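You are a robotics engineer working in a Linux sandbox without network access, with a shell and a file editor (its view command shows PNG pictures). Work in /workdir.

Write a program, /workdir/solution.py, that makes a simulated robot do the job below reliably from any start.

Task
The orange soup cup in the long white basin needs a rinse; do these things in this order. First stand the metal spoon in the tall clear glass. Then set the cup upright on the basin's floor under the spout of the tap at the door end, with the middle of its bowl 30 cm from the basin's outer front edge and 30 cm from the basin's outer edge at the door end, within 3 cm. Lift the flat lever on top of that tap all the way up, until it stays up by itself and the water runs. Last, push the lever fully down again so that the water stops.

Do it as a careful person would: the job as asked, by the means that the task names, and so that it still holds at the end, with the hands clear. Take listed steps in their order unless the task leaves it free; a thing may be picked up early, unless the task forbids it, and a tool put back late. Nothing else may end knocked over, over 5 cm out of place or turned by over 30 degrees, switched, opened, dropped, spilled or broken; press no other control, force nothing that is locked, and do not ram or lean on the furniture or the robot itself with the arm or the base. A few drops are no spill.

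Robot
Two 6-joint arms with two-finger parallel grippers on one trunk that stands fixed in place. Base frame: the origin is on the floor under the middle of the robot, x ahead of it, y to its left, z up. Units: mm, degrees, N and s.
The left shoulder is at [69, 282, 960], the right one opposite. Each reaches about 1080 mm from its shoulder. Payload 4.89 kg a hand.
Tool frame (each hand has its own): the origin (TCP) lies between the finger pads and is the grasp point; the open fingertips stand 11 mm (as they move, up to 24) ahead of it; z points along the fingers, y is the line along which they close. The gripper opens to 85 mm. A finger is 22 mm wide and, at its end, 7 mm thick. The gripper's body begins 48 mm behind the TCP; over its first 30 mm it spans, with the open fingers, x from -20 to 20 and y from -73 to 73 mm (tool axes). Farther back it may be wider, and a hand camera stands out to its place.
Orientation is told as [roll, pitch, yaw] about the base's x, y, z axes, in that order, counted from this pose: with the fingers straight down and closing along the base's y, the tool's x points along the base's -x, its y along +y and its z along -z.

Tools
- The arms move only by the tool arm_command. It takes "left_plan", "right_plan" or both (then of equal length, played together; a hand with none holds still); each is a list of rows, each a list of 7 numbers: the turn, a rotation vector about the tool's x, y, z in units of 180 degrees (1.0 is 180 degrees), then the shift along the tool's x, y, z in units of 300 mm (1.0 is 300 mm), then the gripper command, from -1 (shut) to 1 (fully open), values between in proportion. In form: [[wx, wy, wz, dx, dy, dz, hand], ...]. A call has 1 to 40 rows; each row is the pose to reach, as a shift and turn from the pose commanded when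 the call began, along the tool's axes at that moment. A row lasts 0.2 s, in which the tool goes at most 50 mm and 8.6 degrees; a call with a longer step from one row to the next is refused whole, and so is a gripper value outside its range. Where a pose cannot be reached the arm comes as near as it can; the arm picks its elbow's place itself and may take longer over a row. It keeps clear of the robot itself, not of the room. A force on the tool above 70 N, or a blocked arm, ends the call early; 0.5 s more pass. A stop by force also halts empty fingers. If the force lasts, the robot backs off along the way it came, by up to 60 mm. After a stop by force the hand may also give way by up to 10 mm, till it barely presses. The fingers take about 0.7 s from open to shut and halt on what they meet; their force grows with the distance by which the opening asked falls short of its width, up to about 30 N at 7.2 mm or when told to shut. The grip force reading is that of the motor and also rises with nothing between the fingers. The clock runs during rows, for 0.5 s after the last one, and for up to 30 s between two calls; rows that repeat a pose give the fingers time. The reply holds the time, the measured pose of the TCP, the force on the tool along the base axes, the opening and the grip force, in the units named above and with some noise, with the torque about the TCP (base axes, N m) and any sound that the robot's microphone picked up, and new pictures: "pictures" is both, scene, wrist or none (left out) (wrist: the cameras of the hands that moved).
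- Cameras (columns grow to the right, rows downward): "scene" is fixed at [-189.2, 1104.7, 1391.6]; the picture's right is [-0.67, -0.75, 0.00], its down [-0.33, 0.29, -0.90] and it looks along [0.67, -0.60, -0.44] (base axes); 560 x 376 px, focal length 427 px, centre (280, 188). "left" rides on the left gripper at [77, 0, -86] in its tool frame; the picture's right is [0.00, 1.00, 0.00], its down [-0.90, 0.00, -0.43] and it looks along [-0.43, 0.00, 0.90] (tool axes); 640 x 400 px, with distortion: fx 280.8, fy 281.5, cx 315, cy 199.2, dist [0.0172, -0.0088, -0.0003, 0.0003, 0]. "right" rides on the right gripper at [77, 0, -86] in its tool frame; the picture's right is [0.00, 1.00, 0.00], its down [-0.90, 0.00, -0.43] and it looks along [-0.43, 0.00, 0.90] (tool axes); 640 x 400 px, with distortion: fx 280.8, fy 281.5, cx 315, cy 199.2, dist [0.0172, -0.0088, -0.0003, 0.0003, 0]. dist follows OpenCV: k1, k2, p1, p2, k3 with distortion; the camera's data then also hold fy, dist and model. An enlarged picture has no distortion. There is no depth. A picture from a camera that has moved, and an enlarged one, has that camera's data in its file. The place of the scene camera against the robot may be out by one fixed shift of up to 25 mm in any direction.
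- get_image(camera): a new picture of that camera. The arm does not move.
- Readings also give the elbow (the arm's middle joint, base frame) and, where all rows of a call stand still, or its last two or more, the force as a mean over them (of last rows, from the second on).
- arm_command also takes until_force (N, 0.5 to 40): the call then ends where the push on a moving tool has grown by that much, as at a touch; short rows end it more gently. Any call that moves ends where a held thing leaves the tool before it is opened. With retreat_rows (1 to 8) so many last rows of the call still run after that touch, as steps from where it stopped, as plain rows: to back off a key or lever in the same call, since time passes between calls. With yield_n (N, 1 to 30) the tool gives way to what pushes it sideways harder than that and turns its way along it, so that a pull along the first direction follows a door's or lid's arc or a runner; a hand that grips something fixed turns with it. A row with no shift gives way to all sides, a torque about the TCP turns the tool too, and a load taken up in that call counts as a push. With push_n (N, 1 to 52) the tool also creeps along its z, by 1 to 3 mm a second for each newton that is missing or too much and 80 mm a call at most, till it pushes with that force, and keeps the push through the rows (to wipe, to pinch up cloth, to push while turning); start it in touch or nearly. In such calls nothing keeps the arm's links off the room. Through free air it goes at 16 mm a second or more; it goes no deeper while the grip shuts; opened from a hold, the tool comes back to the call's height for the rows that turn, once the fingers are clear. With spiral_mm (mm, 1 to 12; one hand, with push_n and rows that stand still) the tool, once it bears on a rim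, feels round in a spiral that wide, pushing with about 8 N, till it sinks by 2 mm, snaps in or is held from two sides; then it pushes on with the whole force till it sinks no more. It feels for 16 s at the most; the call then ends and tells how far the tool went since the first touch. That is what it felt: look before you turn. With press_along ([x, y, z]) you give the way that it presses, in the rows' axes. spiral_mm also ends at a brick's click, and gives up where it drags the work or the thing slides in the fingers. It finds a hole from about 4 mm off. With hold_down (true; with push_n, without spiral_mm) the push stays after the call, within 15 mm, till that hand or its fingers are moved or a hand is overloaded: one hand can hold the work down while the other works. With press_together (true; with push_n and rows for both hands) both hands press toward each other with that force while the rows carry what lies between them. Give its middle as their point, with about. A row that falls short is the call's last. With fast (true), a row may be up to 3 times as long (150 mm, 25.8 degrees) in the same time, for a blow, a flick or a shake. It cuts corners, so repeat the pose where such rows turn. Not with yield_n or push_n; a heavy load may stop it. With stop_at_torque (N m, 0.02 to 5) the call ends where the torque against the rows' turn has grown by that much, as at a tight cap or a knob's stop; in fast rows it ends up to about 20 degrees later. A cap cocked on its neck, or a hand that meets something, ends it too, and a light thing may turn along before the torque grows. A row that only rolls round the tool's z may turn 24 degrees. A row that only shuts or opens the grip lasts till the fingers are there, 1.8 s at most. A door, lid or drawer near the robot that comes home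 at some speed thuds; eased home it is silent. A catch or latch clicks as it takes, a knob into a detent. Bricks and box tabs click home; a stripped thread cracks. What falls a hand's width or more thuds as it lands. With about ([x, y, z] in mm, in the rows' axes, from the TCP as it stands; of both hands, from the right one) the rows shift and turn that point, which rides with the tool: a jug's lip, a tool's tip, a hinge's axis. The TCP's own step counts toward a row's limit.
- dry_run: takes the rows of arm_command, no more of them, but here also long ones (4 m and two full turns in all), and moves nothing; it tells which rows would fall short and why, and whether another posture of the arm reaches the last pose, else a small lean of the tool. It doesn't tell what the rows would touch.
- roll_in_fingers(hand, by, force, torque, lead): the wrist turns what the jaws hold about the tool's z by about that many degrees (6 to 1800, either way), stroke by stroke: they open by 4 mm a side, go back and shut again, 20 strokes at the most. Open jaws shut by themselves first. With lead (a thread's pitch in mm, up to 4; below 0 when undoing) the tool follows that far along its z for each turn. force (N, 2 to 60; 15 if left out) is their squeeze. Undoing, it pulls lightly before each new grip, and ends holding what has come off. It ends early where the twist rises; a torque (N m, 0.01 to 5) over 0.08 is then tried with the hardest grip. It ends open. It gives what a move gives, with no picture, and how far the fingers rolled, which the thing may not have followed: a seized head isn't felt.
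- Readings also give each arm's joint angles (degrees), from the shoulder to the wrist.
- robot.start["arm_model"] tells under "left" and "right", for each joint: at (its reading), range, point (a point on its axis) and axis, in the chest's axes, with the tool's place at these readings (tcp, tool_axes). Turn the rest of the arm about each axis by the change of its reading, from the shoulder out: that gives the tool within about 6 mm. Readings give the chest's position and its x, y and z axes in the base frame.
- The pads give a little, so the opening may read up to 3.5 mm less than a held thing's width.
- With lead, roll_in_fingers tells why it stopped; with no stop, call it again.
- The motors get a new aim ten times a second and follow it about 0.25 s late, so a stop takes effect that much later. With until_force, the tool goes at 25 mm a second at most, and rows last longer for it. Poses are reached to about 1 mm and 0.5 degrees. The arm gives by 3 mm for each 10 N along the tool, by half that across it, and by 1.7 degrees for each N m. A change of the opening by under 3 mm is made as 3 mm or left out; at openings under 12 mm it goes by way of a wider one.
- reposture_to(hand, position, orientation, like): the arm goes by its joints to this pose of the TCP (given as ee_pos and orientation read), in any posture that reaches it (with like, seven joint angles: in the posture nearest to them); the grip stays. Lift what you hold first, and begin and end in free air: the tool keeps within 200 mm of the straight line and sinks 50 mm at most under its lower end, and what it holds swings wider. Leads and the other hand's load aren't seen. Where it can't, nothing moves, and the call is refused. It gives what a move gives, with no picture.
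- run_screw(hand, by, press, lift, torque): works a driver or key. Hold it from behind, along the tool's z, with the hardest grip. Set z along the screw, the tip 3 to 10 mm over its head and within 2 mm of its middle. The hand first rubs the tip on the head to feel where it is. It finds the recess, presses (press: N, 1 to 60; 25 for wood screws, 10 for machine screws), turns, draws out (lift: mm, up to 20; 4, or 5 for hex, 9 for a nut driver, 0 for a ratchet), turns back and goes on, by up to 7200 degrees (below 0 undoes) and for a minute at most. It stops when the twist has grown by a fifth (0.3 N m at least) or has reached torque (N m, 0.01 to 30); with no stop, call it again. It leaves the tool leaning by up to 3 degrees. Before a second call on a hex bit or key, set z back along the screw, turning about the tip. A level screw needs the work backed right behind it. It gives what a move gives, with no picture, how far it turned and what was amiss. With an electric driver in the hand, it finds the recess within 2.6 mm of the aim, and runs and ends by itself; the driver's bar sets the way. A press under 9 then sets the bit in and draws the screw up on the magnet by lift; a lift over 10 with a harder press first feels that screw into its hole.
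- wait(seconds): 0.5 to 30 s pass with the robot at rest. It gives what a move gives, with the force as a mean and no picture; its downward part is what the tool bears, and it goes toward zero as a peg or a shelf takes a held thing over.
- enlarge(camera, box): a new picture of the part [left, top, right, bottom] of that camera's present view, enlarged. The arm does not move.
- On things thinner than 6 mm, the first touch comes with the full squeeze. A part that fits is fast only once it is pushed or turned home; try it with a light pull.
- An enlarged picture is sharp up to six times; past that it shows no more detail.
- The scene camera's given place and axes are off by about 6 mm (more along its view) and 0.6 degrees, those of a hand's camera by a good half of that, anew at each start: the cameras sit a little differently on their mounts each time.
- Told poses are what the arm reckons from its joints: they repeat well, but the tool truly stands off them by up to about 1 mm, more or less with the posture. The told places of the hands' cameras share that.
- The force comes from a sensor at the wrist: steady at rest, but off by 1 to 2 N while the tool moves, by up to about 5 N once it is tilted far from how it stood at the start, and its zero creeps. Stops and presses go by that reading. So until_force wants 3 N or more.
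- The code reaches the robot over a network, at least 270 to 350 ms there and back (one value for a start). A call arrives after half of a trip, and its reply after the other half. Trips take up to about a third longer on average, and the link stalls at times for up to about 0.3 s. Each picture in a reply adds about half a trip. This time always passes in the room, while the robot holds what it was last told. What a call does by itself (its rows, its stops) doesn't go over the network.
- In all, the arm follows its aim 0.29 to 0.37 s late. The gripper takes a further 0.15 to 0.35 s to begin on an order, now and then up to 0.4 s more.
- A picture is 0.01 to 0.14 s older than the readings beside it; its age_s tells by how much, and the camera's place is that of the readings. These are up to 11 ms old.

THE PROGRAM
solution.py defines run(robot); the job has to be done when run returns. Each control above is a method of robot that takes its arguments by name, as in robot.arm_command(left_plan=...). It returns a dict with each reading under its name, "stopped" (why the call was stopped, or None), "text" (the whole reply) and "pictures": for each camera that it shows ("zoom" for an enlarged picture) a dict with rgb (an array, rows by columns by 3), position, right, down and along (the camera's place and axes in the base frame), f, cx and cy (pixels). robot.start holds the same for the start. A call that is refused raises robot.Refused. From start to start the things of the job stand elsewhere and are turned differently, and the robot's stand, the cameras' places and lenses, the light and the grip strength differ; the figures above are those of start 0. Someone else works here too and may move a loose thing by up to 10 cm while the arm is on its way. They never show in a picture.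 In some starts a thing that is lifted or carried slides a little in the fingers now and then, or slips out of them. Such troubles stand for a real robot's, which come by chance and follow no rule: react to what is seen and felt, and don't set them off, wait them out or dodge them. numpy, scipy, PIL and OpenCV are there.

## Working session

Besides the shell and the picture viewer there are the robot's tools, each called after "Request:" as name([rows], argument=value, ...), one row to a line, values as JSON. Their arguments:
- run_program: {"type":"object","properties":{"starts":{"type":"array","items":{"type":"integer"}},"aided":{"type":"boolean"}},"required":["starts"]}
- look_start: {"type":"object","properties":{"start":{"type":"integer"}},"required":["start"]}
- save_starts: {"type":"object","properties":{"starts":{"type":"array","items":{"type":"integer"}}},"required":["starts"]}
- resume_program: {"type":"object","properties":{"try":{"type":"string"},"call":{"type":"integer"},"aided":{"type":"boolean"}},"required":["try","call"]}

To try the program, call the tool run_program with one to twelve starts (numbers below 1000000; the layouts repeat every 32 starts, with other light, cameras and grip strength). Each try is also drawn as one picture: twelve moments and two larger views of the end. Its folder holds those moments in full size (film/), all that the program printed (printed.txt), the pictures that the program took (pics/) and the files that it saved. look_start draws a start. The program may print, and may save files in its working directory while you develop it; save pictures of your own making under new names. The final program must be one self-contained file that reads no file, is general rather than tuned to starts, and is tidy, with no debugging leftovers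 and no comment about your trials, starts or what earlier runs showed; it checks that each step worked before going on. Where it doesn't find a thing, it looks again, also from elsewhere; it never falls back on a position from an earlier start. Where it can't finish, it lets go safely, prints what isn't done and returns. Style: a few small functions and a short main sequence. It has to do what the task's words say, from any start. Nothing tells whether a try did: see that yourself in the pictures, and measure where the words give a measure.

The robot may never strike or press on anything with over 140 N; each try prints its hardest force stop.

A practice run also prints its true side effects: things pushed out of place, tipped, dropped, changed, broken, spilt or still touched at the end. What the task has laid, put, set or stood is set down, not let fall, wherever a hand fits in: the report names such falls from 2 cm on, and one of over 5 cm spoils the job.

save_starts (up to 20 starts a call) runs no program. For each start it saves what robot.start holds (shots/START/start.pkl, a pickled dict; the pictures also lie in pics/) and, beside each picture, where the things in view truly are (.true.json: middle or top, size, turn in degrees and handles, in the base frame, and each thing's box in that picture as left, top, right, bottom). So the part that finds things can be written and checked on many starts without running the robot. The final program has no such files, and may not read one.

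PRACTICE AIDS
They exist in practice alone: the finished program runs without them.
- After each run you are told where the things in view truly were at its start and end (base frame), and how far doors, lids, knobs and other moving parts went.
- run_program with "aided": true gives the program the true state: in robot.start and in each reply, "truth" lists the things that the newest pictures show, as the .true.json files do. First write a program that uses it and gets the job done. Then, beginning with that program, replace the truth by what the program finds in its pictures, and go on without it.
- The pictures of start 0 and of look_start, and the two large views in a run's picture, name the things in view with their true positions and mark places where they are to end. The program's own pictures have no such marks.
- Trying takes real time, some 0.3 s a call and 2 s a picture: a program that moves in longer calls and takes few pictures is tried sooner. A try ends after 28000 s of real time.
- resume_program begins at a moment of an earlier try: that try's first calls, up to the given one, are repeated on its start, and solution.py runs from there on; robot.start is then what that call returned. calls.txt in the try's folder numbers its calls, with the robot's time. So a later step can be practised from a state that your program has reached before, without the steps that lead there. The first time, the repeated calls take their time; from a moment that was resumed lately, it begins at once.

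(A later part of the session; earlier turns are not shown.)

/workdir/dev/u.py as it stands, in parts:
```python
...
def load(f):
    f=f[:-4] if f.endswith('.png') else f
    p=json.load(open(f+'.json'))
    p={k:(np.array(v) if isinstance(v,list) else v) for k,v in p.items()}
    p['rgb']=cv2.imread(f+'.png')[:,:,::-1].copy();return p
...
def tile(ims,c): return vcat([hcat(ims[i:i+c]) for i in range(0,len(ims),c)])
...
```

View /tmp/m.png

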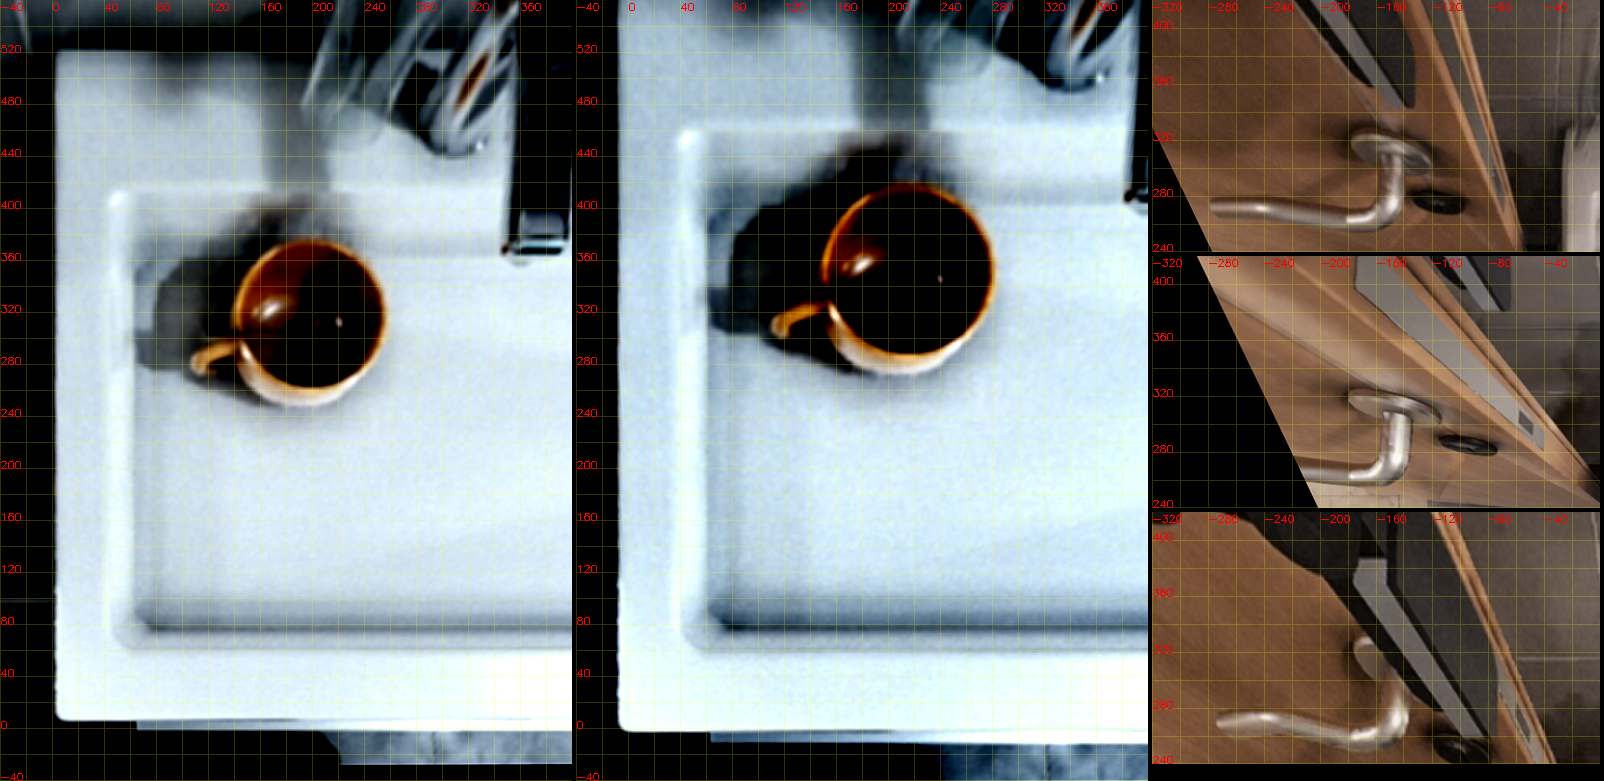

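```bash
cd /workdir; grep -il -E "sound|heard|water" runs/00*/log.txt runs/00*/printed.txt; cat > dev/motion.py <<'E'
import cv2
import numpy as np
from scipy.ndimage import map_coordinates
from scipy.optimize import minimize
from scipy.spatial.transform import Rotation

X, Y, Z = np.eye(3)
DOWN = np.diag([-1.0, 1.0, -1.0])

RIM_Z, FLOOR_Z = 778, 698
GOAL = np.array([300.0, 300.0, 0.0])
CUP_RADIUS, CUP_TOP = 58.5, 772
GLASS_TOP = 968
SPOON_LENGTH = 158
FAR = 3000
BLOCKS = np.array([
    [[515, -FAR, 0], [FAR, FAR, FAR]],        # wall
    [[370, -FAR, 1208], [FAR, FAR, FAR]],     # shelf
    [[315, -FAR, 0], [FAR, -85, FAR]],        # door
    [[252, -300, 1030], [FAR, -115, 1095]],   # door handle
    [[-FAR, 0, 0], [65, FAR, RIM_Z]],         # basin, front wall
    [[0, 0, 0], [FAR, 55, RIM_Z]],            # basin, end wall
    [[400, 0, 0], [FAR, FAR, RIM_Z]],         # basin, ledge
    [[292, 286, 880], [380, 324, 922]],       # spout
    [[380, 286, 895], [460, 324, 932]],
    [[434, 279, 0], [486, 331, 990]],         # tap
    [[372, 257, 970], [440, 315, 988]],       # lever
    [[420, 475, 0], [FAR, FAR, 1040]],        # bottles
], float)


class Trouble(Exception):
    """A step did not work."""


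def unit(v):
    return v / np.linalg.norm(v, axis=-1, keepdims=True)


def heading(degrees):
    a = np.radians(degrees)
    return np.stack([np.cos(a), np.sin(a), 0 * a], -1)


def bearing(v):
    return np.degrees(np.arctan2(v[1], v[0]))


def turn(axis, degrees):
    return Rotation.from_rotvec(np.radians(degrees) * axis).as_matrix()


def tool(yaw, lean=0.0):
    """Tool axes with the fingers swung from straight down toward the heading yaw."""
    return turn(Z, yaw) @ turn(Y, -lean) @ DOWN


def swing_and_spin(axes):
    """Split tool axes into a tilt and a spin, the spin within the wrist's range."""
    swing = np.cross(-Z, axes[:, 2])
    swing *= np.degrees(np.arccos(np.clip(-axes[2, 2], -1, 1))) / max(np.linalg.norm(swing), 1e-9)
    spin = bearing(-turn(swing, -1) @ axes[:, 0])
    return np.append(swing, (spin + 205) % 360 - 205)


class Arm:
    """One arm; poses are (point, axes) in the frame set by origin and axes."""

    def __init__(self, robot, side):
        self.robot, self.side = robot, side
        self.origin, self.frame = np.zeros(3), np.eye(3)
        self.lens_shift = np.zeros(3)
        self.opening = 85
        self.read(robot.start)

    def read(self, reply):
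        self.reply = reply
        angles = Rotation.from_euler("xyz", reply[self.side + "_orientation"], degrees=True)
        self.point = (reply[self.side + "_ee_pos"] - self.origin) @ self.frame
        self.axes = self.frame.T @ angles.as_matrix() @ DOWN
        self.force = np.array(reply[self.side + "_wrist_force"]) @ self.frame
        self.gap = reply[self.side + "_finger_gap"]

    def send(self, poses, **options):
        rows = [[*Rotation.from_matrix(self.axes.T @ axes).as_rotvec() / np.pi,
                 *(point - self.point) @ self.axes / 300, self.opening / 42.5 - 1] for point, axes in poses]
        self.read(self.robot.arm_command(**{self.side + "_plan": np.array(rows).tolist()}, **options))
        return self.reply["stopped"]

    def path(self, poses, step):
        rows, (point, axes) = [], (self.point, self.axes)
        for goal, goal_axes in poses:
            a, b = swing_and_spin(axes), swing_and_spin(goal_axes)
            span = np.linalg.norm(b[:3] - a[:3]) + abs(b[3] - a[3])
            count = int(max(np.linalg.norm(goal - point) / step, span / min(8, step / 3))) + 1
            for share in np.arange(1, count + 1) / count:
                c = a + share * (b - a)
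                rows.append((point + share * (goal - point), turn(c[:3], 1) @ turn(Z, c[3]) @ DOWN))
            point, axes = goal, goal_axes
        return rows

    def move(self, *poses, step=40):
        """Go through the poses in free air."""
        rows = self.path(poses, step)
        for part in np.array_split(np.arange(len(rows)), len(rows) // 22 + 1):
            if self.send([rows[i] for i in part]):
                raise Trouble(self.reply["stopped"])

    def feel(self, *poses, force, step=4):
        """Go slowly through the poses; True if a touch ended the move."""
        rows = self.path(poses, step)
        return any(self.send(rows[i:i + 40], until_force=force) for i in range(0, len(rows), 40))

    def grip(self, opening):
        self.opening = opening
        self.send([(self.point, self.axes)])

    def look(self, *poses):
        if poses:
            self.move(*poses)
        raw = self.robot.get_image(camera=self.side)["pictures"][self.side]
        return raw

    def clearance(self, poses, opening, posts=()):
        """Least distance from hand and wrist to the fixtures and to posts (x, y, top, radius)."""
        h = opening / 2
        hand = np.array([[0, s * y, z, r] for s in (-1, 1) for y, z, r in
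                         [(h + 4, 8, 10), (h + 7, -10, 12), (h + 22, -30, 14), (54, -66, 19), (18, -82, 28)]]
                        + [[0, 0, z, 41] for z in (-130, -165, -200, -235, -265)]
                        + [[84, 0, -103, 21], [55, 0, -118, 12], [-44, 0, -96, 21], [-44, 0, -118, 21]])
        radius = np.append(hand[:, 3], [44] * 4)
        shoulder = (self.robot.start["arm_model"][self.side]["point"][0] - self.origin) @ self.frame
        least = FAR
        for point, axes in poses:
            wrist = point - 242 * axes[:, 2]
            reach = (wrist - shoulder)[:2]
            aside = heading(bearing(reach) + np.degrees(np.arcsin(134 / np.linalg.norm(reach))) + 90)
            knuckle = wrist + 100 * unit(np.cross(aside, axes[:, 2]))
            balls = np.vstack([point + hand[:, :3] @ axes.T, knuckle + np.outer([0, 50, 100, 147], aside)])
            out = np.maximum(BLOCKS[:, 0] - balls[:, None], balls[:, None] - BLOCKS[:, 1])
            gaps = [np.linalg.norm(np.maximum(out, 0), axis=2).min(1)]
            for x, y, top, r in posts:
                beside = np.linalg.norm(balls[:, :2] - [x, y], axis=1) - r
                gaps.append(np.hypot(np.maximum(beside, 0), np.maximum(balls[:, 2] - top, 0)))
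            least = min(least, (np.min(gaps, axis=0) - radius).min())
        return least
E
cat > dev/rec.py <<'E'

# ---- development recorder
import pickle, contextlib, traceback
class Rec:
    def __init__(s, robot):
        s._r=robot; s.start=robot.start; s.Refused=robot.Refused; s.pics=[]; s.T={}; s.last=robot.start; s.label=''; s.up(robot.start)
    def up(s,r):
        s.seen={t['name']:t for t in r.get('truth',[])}
        for n,t in s.seen.items():
            if n in ('tall glass','soup cup') and n in s.T and np.linalg.norm(np.subtract(t['centre'],s.T[n]['centre']))>2.5: print('   ## moved',n,s.T[n]['centre'],'->',t['centre'],t['yaw'],t['tilt'])
        s.T.update(s.seen)
    def __getattr__(s,name):
        def call(**kw):
            r=getattr(s._r,name)(**kw); s.up(r)
            if 'left_ee_pos' in r:
                s.last=r
                print('  .',name[:3],r['t'],r['left_ee_pos'],r['left_orientation'],'F',r['left_wrist_force'],'gap',r['left_finger_gap'],'elb',r['left_elbow'][0],r['right_elbow'][0],(r['stopped'] or '')[:90],[l for l in r['text'].split('\n') if not l.startswith(('left','right','t:','chest','stopped','pictures'))] or '')
            for c,p in r.get('pictures',{}).items():
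                q=dict(p); q['png']=cv2.imencode('.png',q.pop('rgb'))[1].tobytes()
                s.pics.append(dict(cam=c,pic=q,label=s.label,truth=dict(s.T),seen=list(s.seen),reading={k:v for k,v in s.last.items() if k.startswith(('left_','right_','t')) and k not in('text','truth')}))
                print('  # pic',len(s.pics)-1,s.label)
            return r
        return call
_run=run
def run(robot):
    rec=Rec(robot)
    with open('log.txt','w') as f, contextlib.redirect_stdout(f):
        try: _run(rec)
        except Exception: traceback.print_exc(file=f); raise
        finally: pickle.dump(rec.pics,open('rec.pkl','wb'))
E
cat > dev/e3.py <<'E'
V=lambda *a:np.array(a,float)
def run(robot):
    arm,other=Arm(robot,'left'),Arm(robot,'right')
    def look(label,*poses):
        robot.label=label; return arm.look(*poses)
    def spoon():
        s=robot.T['spoon'];t=np.radians(s['tilt']);d=heading(s['yaw'])*np.cos(t)-Z*np.sin(t)
        return s['centre']-arm.origin-79*d,d
    def inhand():
        e,d=spoon();d=d@arm.axes;print('   INHAND',((e-arm.point)@arm.axes).round(1),'ang',np.degrees([np.arctan2(d[0],d[2]),d[1]]).round(1),robot.T['spoon']['foot_top_z'],'spoon' in robot.seen)
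    def cup():
        c=robot.T['soup cup'];p=c['centre']-arm.origin-18*heading(c['yaw']-16+16);p[0]-=5;p[2]=CUP_TOP;return p,c['yaw']
    def glass():
        g=robot.T['tall glass']['centre']-arm.origin;g[2]=GLASS_TOP;return g
    other.move((V(400,-330,1290),tool(0)))
    look('basin',(V(380,0,1120),tool(-90)))
    arm.origin=np.array(robot.T['trough basin']['top'])-[230,620,697];arm.read(arm.reply)
    look('fingers',(V(130,200,950),tool(0,-10)))
    look('glass',(V(300,70,1000),tool(20,48)))
    look('glass',(V(300,200,1000),tool(-15,48)))
    for attempt in range(3):
        arm.opening=85
        look('floor',(V(220,300,1010),tool(0)))
        look('floor',(V(220,90,1010),tool(0)))
        look('floor',(V(280,190,1000),tool(0,-12)))
        e,d=spoon();tilt=robot.T['spoon']['tilt'];print('   SPOON',e.round(),d.round(2),'CUP',cup())
        if not 25<tilt<50: return
        a=45;END=V(-3,0,10)
        Q=tool(bearing(-d),tilt+a-90);tcp=e-Q@END
        print('   clear',arm.clearance([(tcp,Q)],30,[(*glass(),38)]))
        arm.opening=30
        look('spoon',(tcp-150*Q[:,2]+45*Q[:,1],Q),(tcp-90*Q[:,2]+45*Q[:,1],Q))
        look('spoon',(tcp-90*Q[:,2]-45*Q[:,1],Q))
        look('spoon',(tcp-35*Q[:,2],Q))
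        if np.linalg.norm(spoon()[0]-e)>4: print('   ## spoon moved',spoon());arm.move((arm.point+120*Z,Q));continue
        arm.move((tcp,Q),step=12);arm.grip(0);look('held');inhand()
        try:
            arm.move((tcp+50*Z,Q),step=12);look('held');inhand()
            arm.move((tcp+90*Z,Q),(V(280,140,980),tool(5,50)),step=25);look('held');inhand()
            if arm.gap>3: 
                yaw=5;u=heading(yaw);D=V(np.sin(np.radians(a)),0,np.cos(np.radians(a)))
                def entry(depth):
                    Q=tool(yaw,a+np.interp(depth,[0,40,90,160],[30,25,12,0]))
                    return G-np.interp(depth,[0,40,90,150],[4,10,10,0])*u-Q@(END+(158-depth)*D),Q
                G=glass()
                arm.move((G-130*u+60*Z-50*Y,tool(yaw+10,45)),step=25);look('glass2');inhand()
                arm.move((G-130*u+70*Z+30*Y,tool(yaw-10,45)),step=25);look('glass2');inhand()
                G=glass();p,Q=entry(-25)
                print('   clear',arm.clearance([(p-60*u,Q)]+[entry(x) for x in range(-25,160,10)],7))
                arm.move((p-60*u,Q),(p,Q),step=25);look('glass3');inhand()
                if np.linalg.norm(G-glass())>3: print('   ## glass moved');return
                arm.move(*[entry(x) for x in range(0,121,20)],step=12);look('glass4');inhand()
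                arm.move(entry(140),entry(159),step=8);look('glass5');inhand()
                if arm.gap>3: break
        except Trouble as t:
            print('   ## TROUBLE',t);look('lost')
            if 'left the tool' not in str(t): return
        look('lost');print('   ## lost',spoon())
        arm.move((V(260,150,1020),tool(0,30)))
    else: return
    arm.grip(12);look('released');print('   SPOON',robot.T['spoon'])
    look('inglass',(arm.point+35*Z-10*u,arm.axes),(G-150*u+40*Z,tool(yaw,48)))
    for attempt in range(3):
        arm.opening=40
        look('cup',(V(230,220,980),tool(0)))
        C,hy=cup();sh=GOAL-C;sh[2]=0
        if np.linalg.norm(sh)<12: break
        Q=tool(90,25);tcp=C-56*X+2*Q[:,2]
        print('   clear',arm.clearance([(tcp,Q),(tcp+sh+12*Z,Q),(tcp+sh-90*Q[:,2],Q)],40,[(*glass(),38)]))
        look('cup2',(tcp-170*Q[:,2],Q),(tcp-70*Q[:,2],Q))
        if np.linalg.norm(cup()[0]-C)>4: continue
        arm.feel((tcp,Q),force=6);arm.grip(0)
        try:
            arm.move((tcp+12*Z,Q),step=4);look('cup3')
            arm.move((tcp+12*Z+sh,Q),step=12);look('cup3')
            arm.feel((tcp+sh-8*Z,Q),force=5,step=3)
        except Trouble as t: print('   ## TROUBLE',t)
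        arm.grip(30);arm.move((arm.point-120*Q[:,2],Q),step=20)
    P=V(471,309.4,967);u=-heading(22)
    def arc(th,rad,h):
        th=np.radians(th);return P+(rad*np.cos(th)-h*np.sin(th))*u+(rad*np.sin(th)+h*np.cos(th))*Z
    def views(l):
        look(l,(V(310,244,1040),tool(22,30)))
        look(l,(V(320,170,1010),tool(45,50)))
    arm.opening=85;views('lever0')
    Q=tool(22,78);tip=Q@[-11,0,23.5];arm.opening=0
    look('lever0b',(arc(0,160,0)-tip,Q))
    arm.move((arc(0,82,0)-tip,Q),step=15)
    arm.feel(*[(arc(th,82,8)-tip,Q) for th in range(0,35,4)],force=15)
    look('lever1c')
    look('lever1b',(arm.point+30*u-10*Z,Q),(arc(0,160,0)-tip,Q))
    arm.opening=85;views('lever1');robot.label='water';robot.get_image(camera='scene')
    Q=tool(22,50);tip=Q@[11,0,23.5];arm.opening=0
    arm.move((arc(28,130,40)-tip,Q),(arc(28,82,30)-tip,Q))
    arm.feel(*[(arc(th,82,15)-tip,Q) for th in range(28,-6,-4)],force=15)
    arm.move((arm.point+30*Z,Q),step=15);arm.opening=85;views('lever2')
E
cat dev/motion.py dev/e3.py dev/rec.py > solution.py
```

```text
(no output)
```

Request:
run_program(starts=[3,21], aided=true)

```text
start 3: the program ran to its end; ended at 51 s after 31 calls; force stops 1, the hardest at 70 N; side effects: spoon is still touched; picture: runs/007_start3/film.png
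truly, at the start (base frame, mm): spoon middle [538.0, -49.0, 755.0], turned 71.0 degrees; tall glass middle [712.0, -181.0, 873.0], turned 71.0 degrees; soup cup middle [539.0, -41.0, 736.0], turned -108.0 degrees; trough basin top [460.0, 400.0, 697.0], turned 180.0 degrees; right basin tap lever middle [672.0, 78.0, 976.0], turned to -0.0 degrees (shut 0.0, open 28.0); wet wipes pack middle [673.0, 315.0, 1263.0], turned -90.0 degrees; door handle middle [573.0, -409.0, 1061.0], turned to -0.0 degrees (shut 0.0, open 35.0); mild shampoo pump middle [688.0, 314.0, 1019.0], slid to -0.0 (shut 0.0, open 14.0); cream tin middle [672.0, -5.0, 1237.0], turned 180.0 degrees; cream tin lid middle [672.0, -5.0, 1249.0], turned 180.0 degrees; hand soap pump middle [687.0, 447.0, 974.0], slid to -0.0 (shut 0.0, open 14.0); right basin tap temperature knob middle [690.0, 85.0, 951.0], turned to -22.0 degrees (shut -50.0, open 50.0); mild shampoo bottle middle [692.0, 312.0, 885.0], turned -88.0 degrees; hand soap bottle middle [692.0, 445.0, 862.0], turned -85.0 degrees
truly, at the end (base frame, mm): spoon middle [588.0, -229.0, 940.0], turned 124.0 degrees; tall glass middle [712.0, -181.0, 873.0], turned 71.0 degrees; soup cup middle [539.0, -41.0, 736.0], turned -108.0 degrees; trough basin top [460.0, 400.0, 697.0], turned 180.0 degrees; right basin tap lever middle [672.0, 78.0, 976.0], turned to -0.0 degrees (shut 0.0, open 28.0); door handle middle [574.0, -409.0, 1061.0], turned to -0.0 degrees (shut 0.0, open 35.0); toothbrush cup middle [672.0, -138.0, 1287.0], turned -172.0 degrees; cream tin middle [672.0, -5.0, 1237.0], turned 180.0 degrees; cream tin lid middle [672.0, -5.0, 1249.0], turned 180.0 degrees; right basin tap temperature knob middle [690.0, 85.0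, 951.0], turned to -22.0 degrees (shut -50.0, open 50.0); bathroom door middle [593.0, -669.0, 1007.0], turned to 85.6 degrees (shut 0.0, open 88.0)
truly, parts that move: right basin tap lever turns from 0 (shut) to 28 (open) degrees: -0 at the start, -0 to -0 on the way, -0 at the end; door handle turns from 0 (shut) to 35 (open) degrees: -0 at the start, -0 to -0 on the way, -0 at the end; mild shampoo pump slides from 0 (shut) to 14 (open) mm: -0 at the start, -0 to -0 on the way, -0 at the end; hand soap pump slides from 0 (shut) to 14 (open) mm: -0 at the start, -0 to -0 on the way, -0 at the end; right basin tap temperature knob turns from -50 (shut) to 50 (open) degrees: -22 at the start, -22 to -22 on the way, -22 at the end; vanity upper right drawer slides from 0 (shut) to 370 (open) mm: 0 at the start, 0 to 0 on the way, 0 at the end; bathroom door turns from 0 (shut) to 88 (open) degrees: 85.6 at the start, 85.6 to 85.6 on the way, 85.6 at the end

start 21: the program ran to its end; ended at 138 s after 81 calls; force stops 0; side effects: none; picture: runs/007_start21/film.png
truly, at the start (base frame, mm): spoon middle [538.0, 1.0, 755.0], turned 71.0 degrees; tall glass middle [700.0, 52.0, 873.0], turned 68.0 degrees; soup cup middle [539.0, 9.0, 736.0], turned -108.0 degrees; trough basin top [460.0, 450.0, 697.0], turned 180.0 degrees; right basin tap lever middle [672.0, 128.0, 976.0], turned to -0.0 degrees (shut 0.0, open 28.0); wet wipes pack middle [673.0, 365.0, 1263.0], turned -90.0 degrees; toothbrush cup middle [672.0, -88.0, 1287.0], turned -172.0 degrees; toothbrush middle [684.0, -87.0, 1331.0], turned 50.0 degrees; toothbrush middle [694.0, -76.0, 1330.0], turned 9.0 degrees; cream tin lid middle [672.0, 45.0, 1249.0], turned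 180.0 degrees; cream tin middle [672.0, 45.0, 1237.0], turned 180.0 degrees; mild shampoo pump middle [688.0, 364.0, 1019.0], slid to -0.0 (shut 0.0, open 14.0); door handle middle [574.0, -359.0, 1061.0], turned to -0.0 degrees (shut 0.0, open 35.0); right basin tap temperature knob middle [690.0, 135.0, 951.0], turned to -22.0 degrees (shut -50.0, open 50.0)
truly, at the end (base frame, mm): spoon middle [697.0, 54.0, 873.0], turned 2.0 degrees; tall glass middle [700.0, 52.0, 873.0], turned 68.0 degrees; soup cup middle [526.0, 116.0, 734.0], turned -104.0 degrees; trough basin top [460.0, 450.0, 697.0], turned 180.0 degrees; right basin tap lever middle [672.0, 127.0, 976.0], turned to -0.0 degrees (shut 0.0, open 28.0); right basin tap temperature knob middle [690.0, 135.0, 951.0], turned to -22.4 degrees (shut -50.0, open 50.0); cream tin middle [672.0, 45.0, 1237.0], turned 180.0 degrees; cream tin lid middle [672.0, 45.0, 1249.0], turned 180.0 degrees; door handle middle [574.0, -359.0, 1061.0], turned to -0.0 degrees (shut 0.0, open 35.0); toothbrush cup middle [672.0, -88.0, 1287.0], turned -172.0 degrees; toothbrush middle [684.0, -87.0, 1331.0], turned 50.0 degrees; toothbrush middle [694.0, -76.0, 1330.0], turned 9.0 degrees; mild shampoo pump middle [688.0, 364.0, 1019.0], slid to -0.0 (shut 0.0, open 14.0); mild shampoo bottle middle [692.0, 362.0, 885.0], turned -88.0 degrees; bathroom door middle [593.0, -619.0, 1007.0], turned to 85.6 degrees (shut 0.0, open 88.0)
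truly, parts that move: right basin tap lever turns from 0 (shut) to 28 (open) degrees: -0 at the start, -0 to 28 on the way, -0 at the end; mild shampoo pump slides from 0 (shut) to 14 (open) mm: -0 at the start, -0 to -0 on the way, -0 at the end; door handle turns from 0 (shut) to 35 (open) degrees: -0 at the start, -0 to -0 on the way, -0 at the end; right basin tap temperature knob turns from -50 (shut) to 50 (open) degrees: -22 at the start, -22.4 to -22 on the way, -22.4 at the end; bathroom door turns from 0 (shut) to 88 (open) degrees: 85.6 at the start, 85.6 to 85.6 on the way, 85.6 at the end; hand soap pump slides from 0 (shut) to 14 (open) mm: -0 at the start, -0 to -0 on the way, -0 at the end; vanity upper right drawer slides from 0 (shut) to 370 (open) mm: 0 at the start, 0 to 0 on the way, 0 at the end
```

```bash
cd /workdir; for d in runs/007*; do echo $d; grep -vE "^  [.#] " $d/log.txt | cut -c1-170; grep -E "stopped|\['" $d/log.txt | grep "^  \." | cut -c1-230| head; done
```

```text
runs/007_start21
   SPOON [287. 111. 803.] [ 0.26  0.76 -0.6 ] CUP (array([309.5623059 , 196.11901729, 772.        ]), -108.0)
   clear 49.19181701028875
   INHAND [-3.1 -0.2 10. ] ang [45.2  0.1] [705.0, 804.0] True
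   INHAND [-3.9  0.5 10.9] ang [45.8 -0.2] [756.0, 854.0] True
   INHAND [-11.   -0.3  20.5] ang [55.4 -0.3] [818.0, 975.0] True
   INHAND [-2.2 -0.9 10.4] ang [45.6  0.2] [864.0, 1022.0] True
   INHAND [-2.4  0.1 10.1] ang [45.3 -0.1] [875.0, 1033.0] True
   clear 1.0562313557154503
   INHAND [-23.5   0.8  84.3] ang [103.5  -0.7] [986.0, 1127.0] True
   INHAND [-14.6  -0.4  25. ] ang [59.3 -0.3] [848.0, 1005.0] True
   INHAND [-2.9 -1.1 10.1] ang [45.9  0.5] [809.0, 966.0] True
   SPOON {'name': 'spoon', 'centre': [697.0, 53.0, 873.0], 'size': [158.0, 22.0, 6.0], 'yaw': 28.0, 'tilt': 90, 'foot_top_z': [794.0, 952.0]}
   clear 14.947031152547567
   ## moved soup cup [539.0, 9.0, 736.0] -> [535.0, 12.0, 737.0] -104.0 1
   ## moved soup cup [535.0, 12.0, 737.0] -> [535.0, 12.0, 748.0] -104.0 2
   ## moved soup cup [535.0, 12.0, 748.0] -> [525.0, 117.0, 748.0] -104.0 1
   ## moved soup cup [525.0, 117.0, 748.0] -> [525.0, 117.0, 735.0] -104.0 1
  . arm 90.2 [473.8, 131.3, 768.5] [-0.1, -24.9, 89.9] F [0.0, 0.2, -2.8] gap 8.0 elb 247.0 -66.8 stopped in row 7 (left hand): the force on the tool changed by as much as was asked; the c 
  . arm 114.7 [613.8, 104.3, 1007.1] [0.7, -78.0, 21.3] F [2.3, -1.1, 0.8] gap 0.0 elb 267.8 -66.8 stopped in row 18 (left hand): the force on the tool changed by as much as was asked; the  
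  . arm 131.4 [614.3, 104.3, 1006.6] [-0.6, -50.5, 22.4] F [2.7, 0.1, 3.9] gap 0.0 elb 183.1 -66.8 stopped in row 20 (left hand): the force on the tool changed by as much as was asked; the  
runs/007_start3
   SPOON [287. 111. 803.] [ 0.26  0.76 -0.6 ] CUP (array([309.5623059 , 196.11901729, 772.        ]), -108.0)
   clear 49.19181701028875
   INHAND [-2.2 -0.3 10.1] ang [45.3  0.3] [705.0, 805.0] True
   INHAND [-2.3 -0.4 10.5] ang [46.   0.1] [756.0, 855.0] True
   INHAND [-9.8  0.7 19.3] ang [53.7 -0.2] [817.0, 975.0] True
   ## TROUBLE stopped in row 8 (left hand): the force on the tool passed its limit at 70 N (the readings are from after the stop); the commanded pose is now the measured 
  . arm 50.0 [580.2, -232.8, 1024.9] [0.3, -45.3, 14.2] F [1.5, 1.2, -1.0] gap 6.8 elb 233.1 -68.0 stopped in row 8 (left hand): the force on the tool passed its limit at 70 N (the readings ['stops so far: 1, the hardest at 70 N']
```

```bash
cd /workdir; ls -la --time-style=full-iso runs/007_start21 runs/007_start3 | cut -c24-; cat >> dev/u.py <<'E'
def recs(run):
    R=pickle.load(open(f'/workdir/runs/{run}/rec.pkl','rb'))
    for r in R:
        r['pic']['rgb']=cv2.imdecode(np.frombuffer(r['pic'].pop('png'),np.uint8),1)
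        r['corner']=np.array(r['truth']['trough basin']['top'])-[230,620,697] if 'trough basin' in r['truth'] else None
    return R
def lab(im,t,sc=1):
    im=im.copy()
    if sc!=1: im=cv2.resize(im,None,fx=sc,fy=sc,interpolation=cv2.INTER_AREA if sc<1 else cv2.INTER_CUBIC)
    cv2.putText(im,str(t),(3,12),0,.45,(0,0,255),1);return im
E
cat > dev/sheet.py <<'E'
import sys;sys.path.insert(0,'/workdir/dev')
from u import *
R=recs(sys.argv[1]);sc=float(sys.argv[2]);c=int(sys.argv[3])
idx=[int(a) for a in sys.argv[4:]] or range(len(R))
cv2.imwrite('/tmp/m.png',tile([lab(R[i]['pic']['rgb'][:,:,::-1],f"{i} {R[i]['label']}",sc) for i in idx],c))
print([(i,r['label']) for i,r in enumerate(R)] if len(sys.argv)<5 else '')
E
python3 dev/sheet.py 007_start21 0.5 6
```

```text
t     4096 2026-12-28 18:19:36.415973701 +0000 .
t     4096 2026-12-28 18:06:09.327939660 +0000 ..
t     1722 1970-01-01 00:00:00.000000000 +0000 calls.txt
t     4096 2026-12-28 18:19:36.399973701 +0000 film
t  1679777 1970-01-01 00:00:00.000000000 +0000 film.png
t     6609 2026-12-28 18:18:14.911970264 +0000 log.txt
t     4096 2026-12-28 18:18:14.880476820 +0000 pics
t        0 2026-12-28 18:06:09.629710371 +0000 printed.txt
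t 12089319 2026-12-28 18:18:14.911970264 +0000 rec.pkl
t    13146 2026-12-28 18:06:09.333957159 +0000 solution.py



t    4096 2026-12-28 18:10:50.139951504 +0000 .
t    4096 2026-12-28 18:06:09.327939660 +0000 ..
t     640 1970-01-01 00:00:00.000000000 +0000 calls.txt
t    4096 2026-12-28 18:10:50.127951503 +0000 film
t 1526890 1970-01-01 00:00:00.000000000 +0000 film.png
t    2561 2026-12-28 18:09:36.824953718 +0000 log.txt
t    4096 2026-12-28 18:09:36.802178222 +0000 pics
t       0 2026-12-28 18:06:08.890774812 +0000 printed.txt
t 5372603 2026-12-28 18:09:36.824953718 +0000 rec.pkl
t   13146 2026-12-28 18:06:08.582133111 +0000 solution.py
[(0, 'basin'), (1, 'fingers'), (2, 'glass'), (3, 'glass'), (4, 'floor'), (5, 'floor'), (6, 'floor'), (7, 'spoon'), (8, 'spoon'), (9, 'spoon'), (10, 'held'), (11, 'held'), (12, 'held'), (13, 'glass2'), (14, 'glass2'), (15, 'glass3'), (16, 'glass4'), (17, 'glass5'), (18, 'released'), (19, 'inglass'), (20, 'cup'), (21, 'cup2'), (22, 'cup3'), (23, 'cup3'), (24, 'cup'), (25, 'lever0'), (26, 'lever0'), (27, 'lever0b'), (28, 'lever1c'), (29, 'lever1b'), (30, 'lever1'), (31, 'lever1'), (32, 'water'), (33, 'lever2'), (34, 'lever2')]
```

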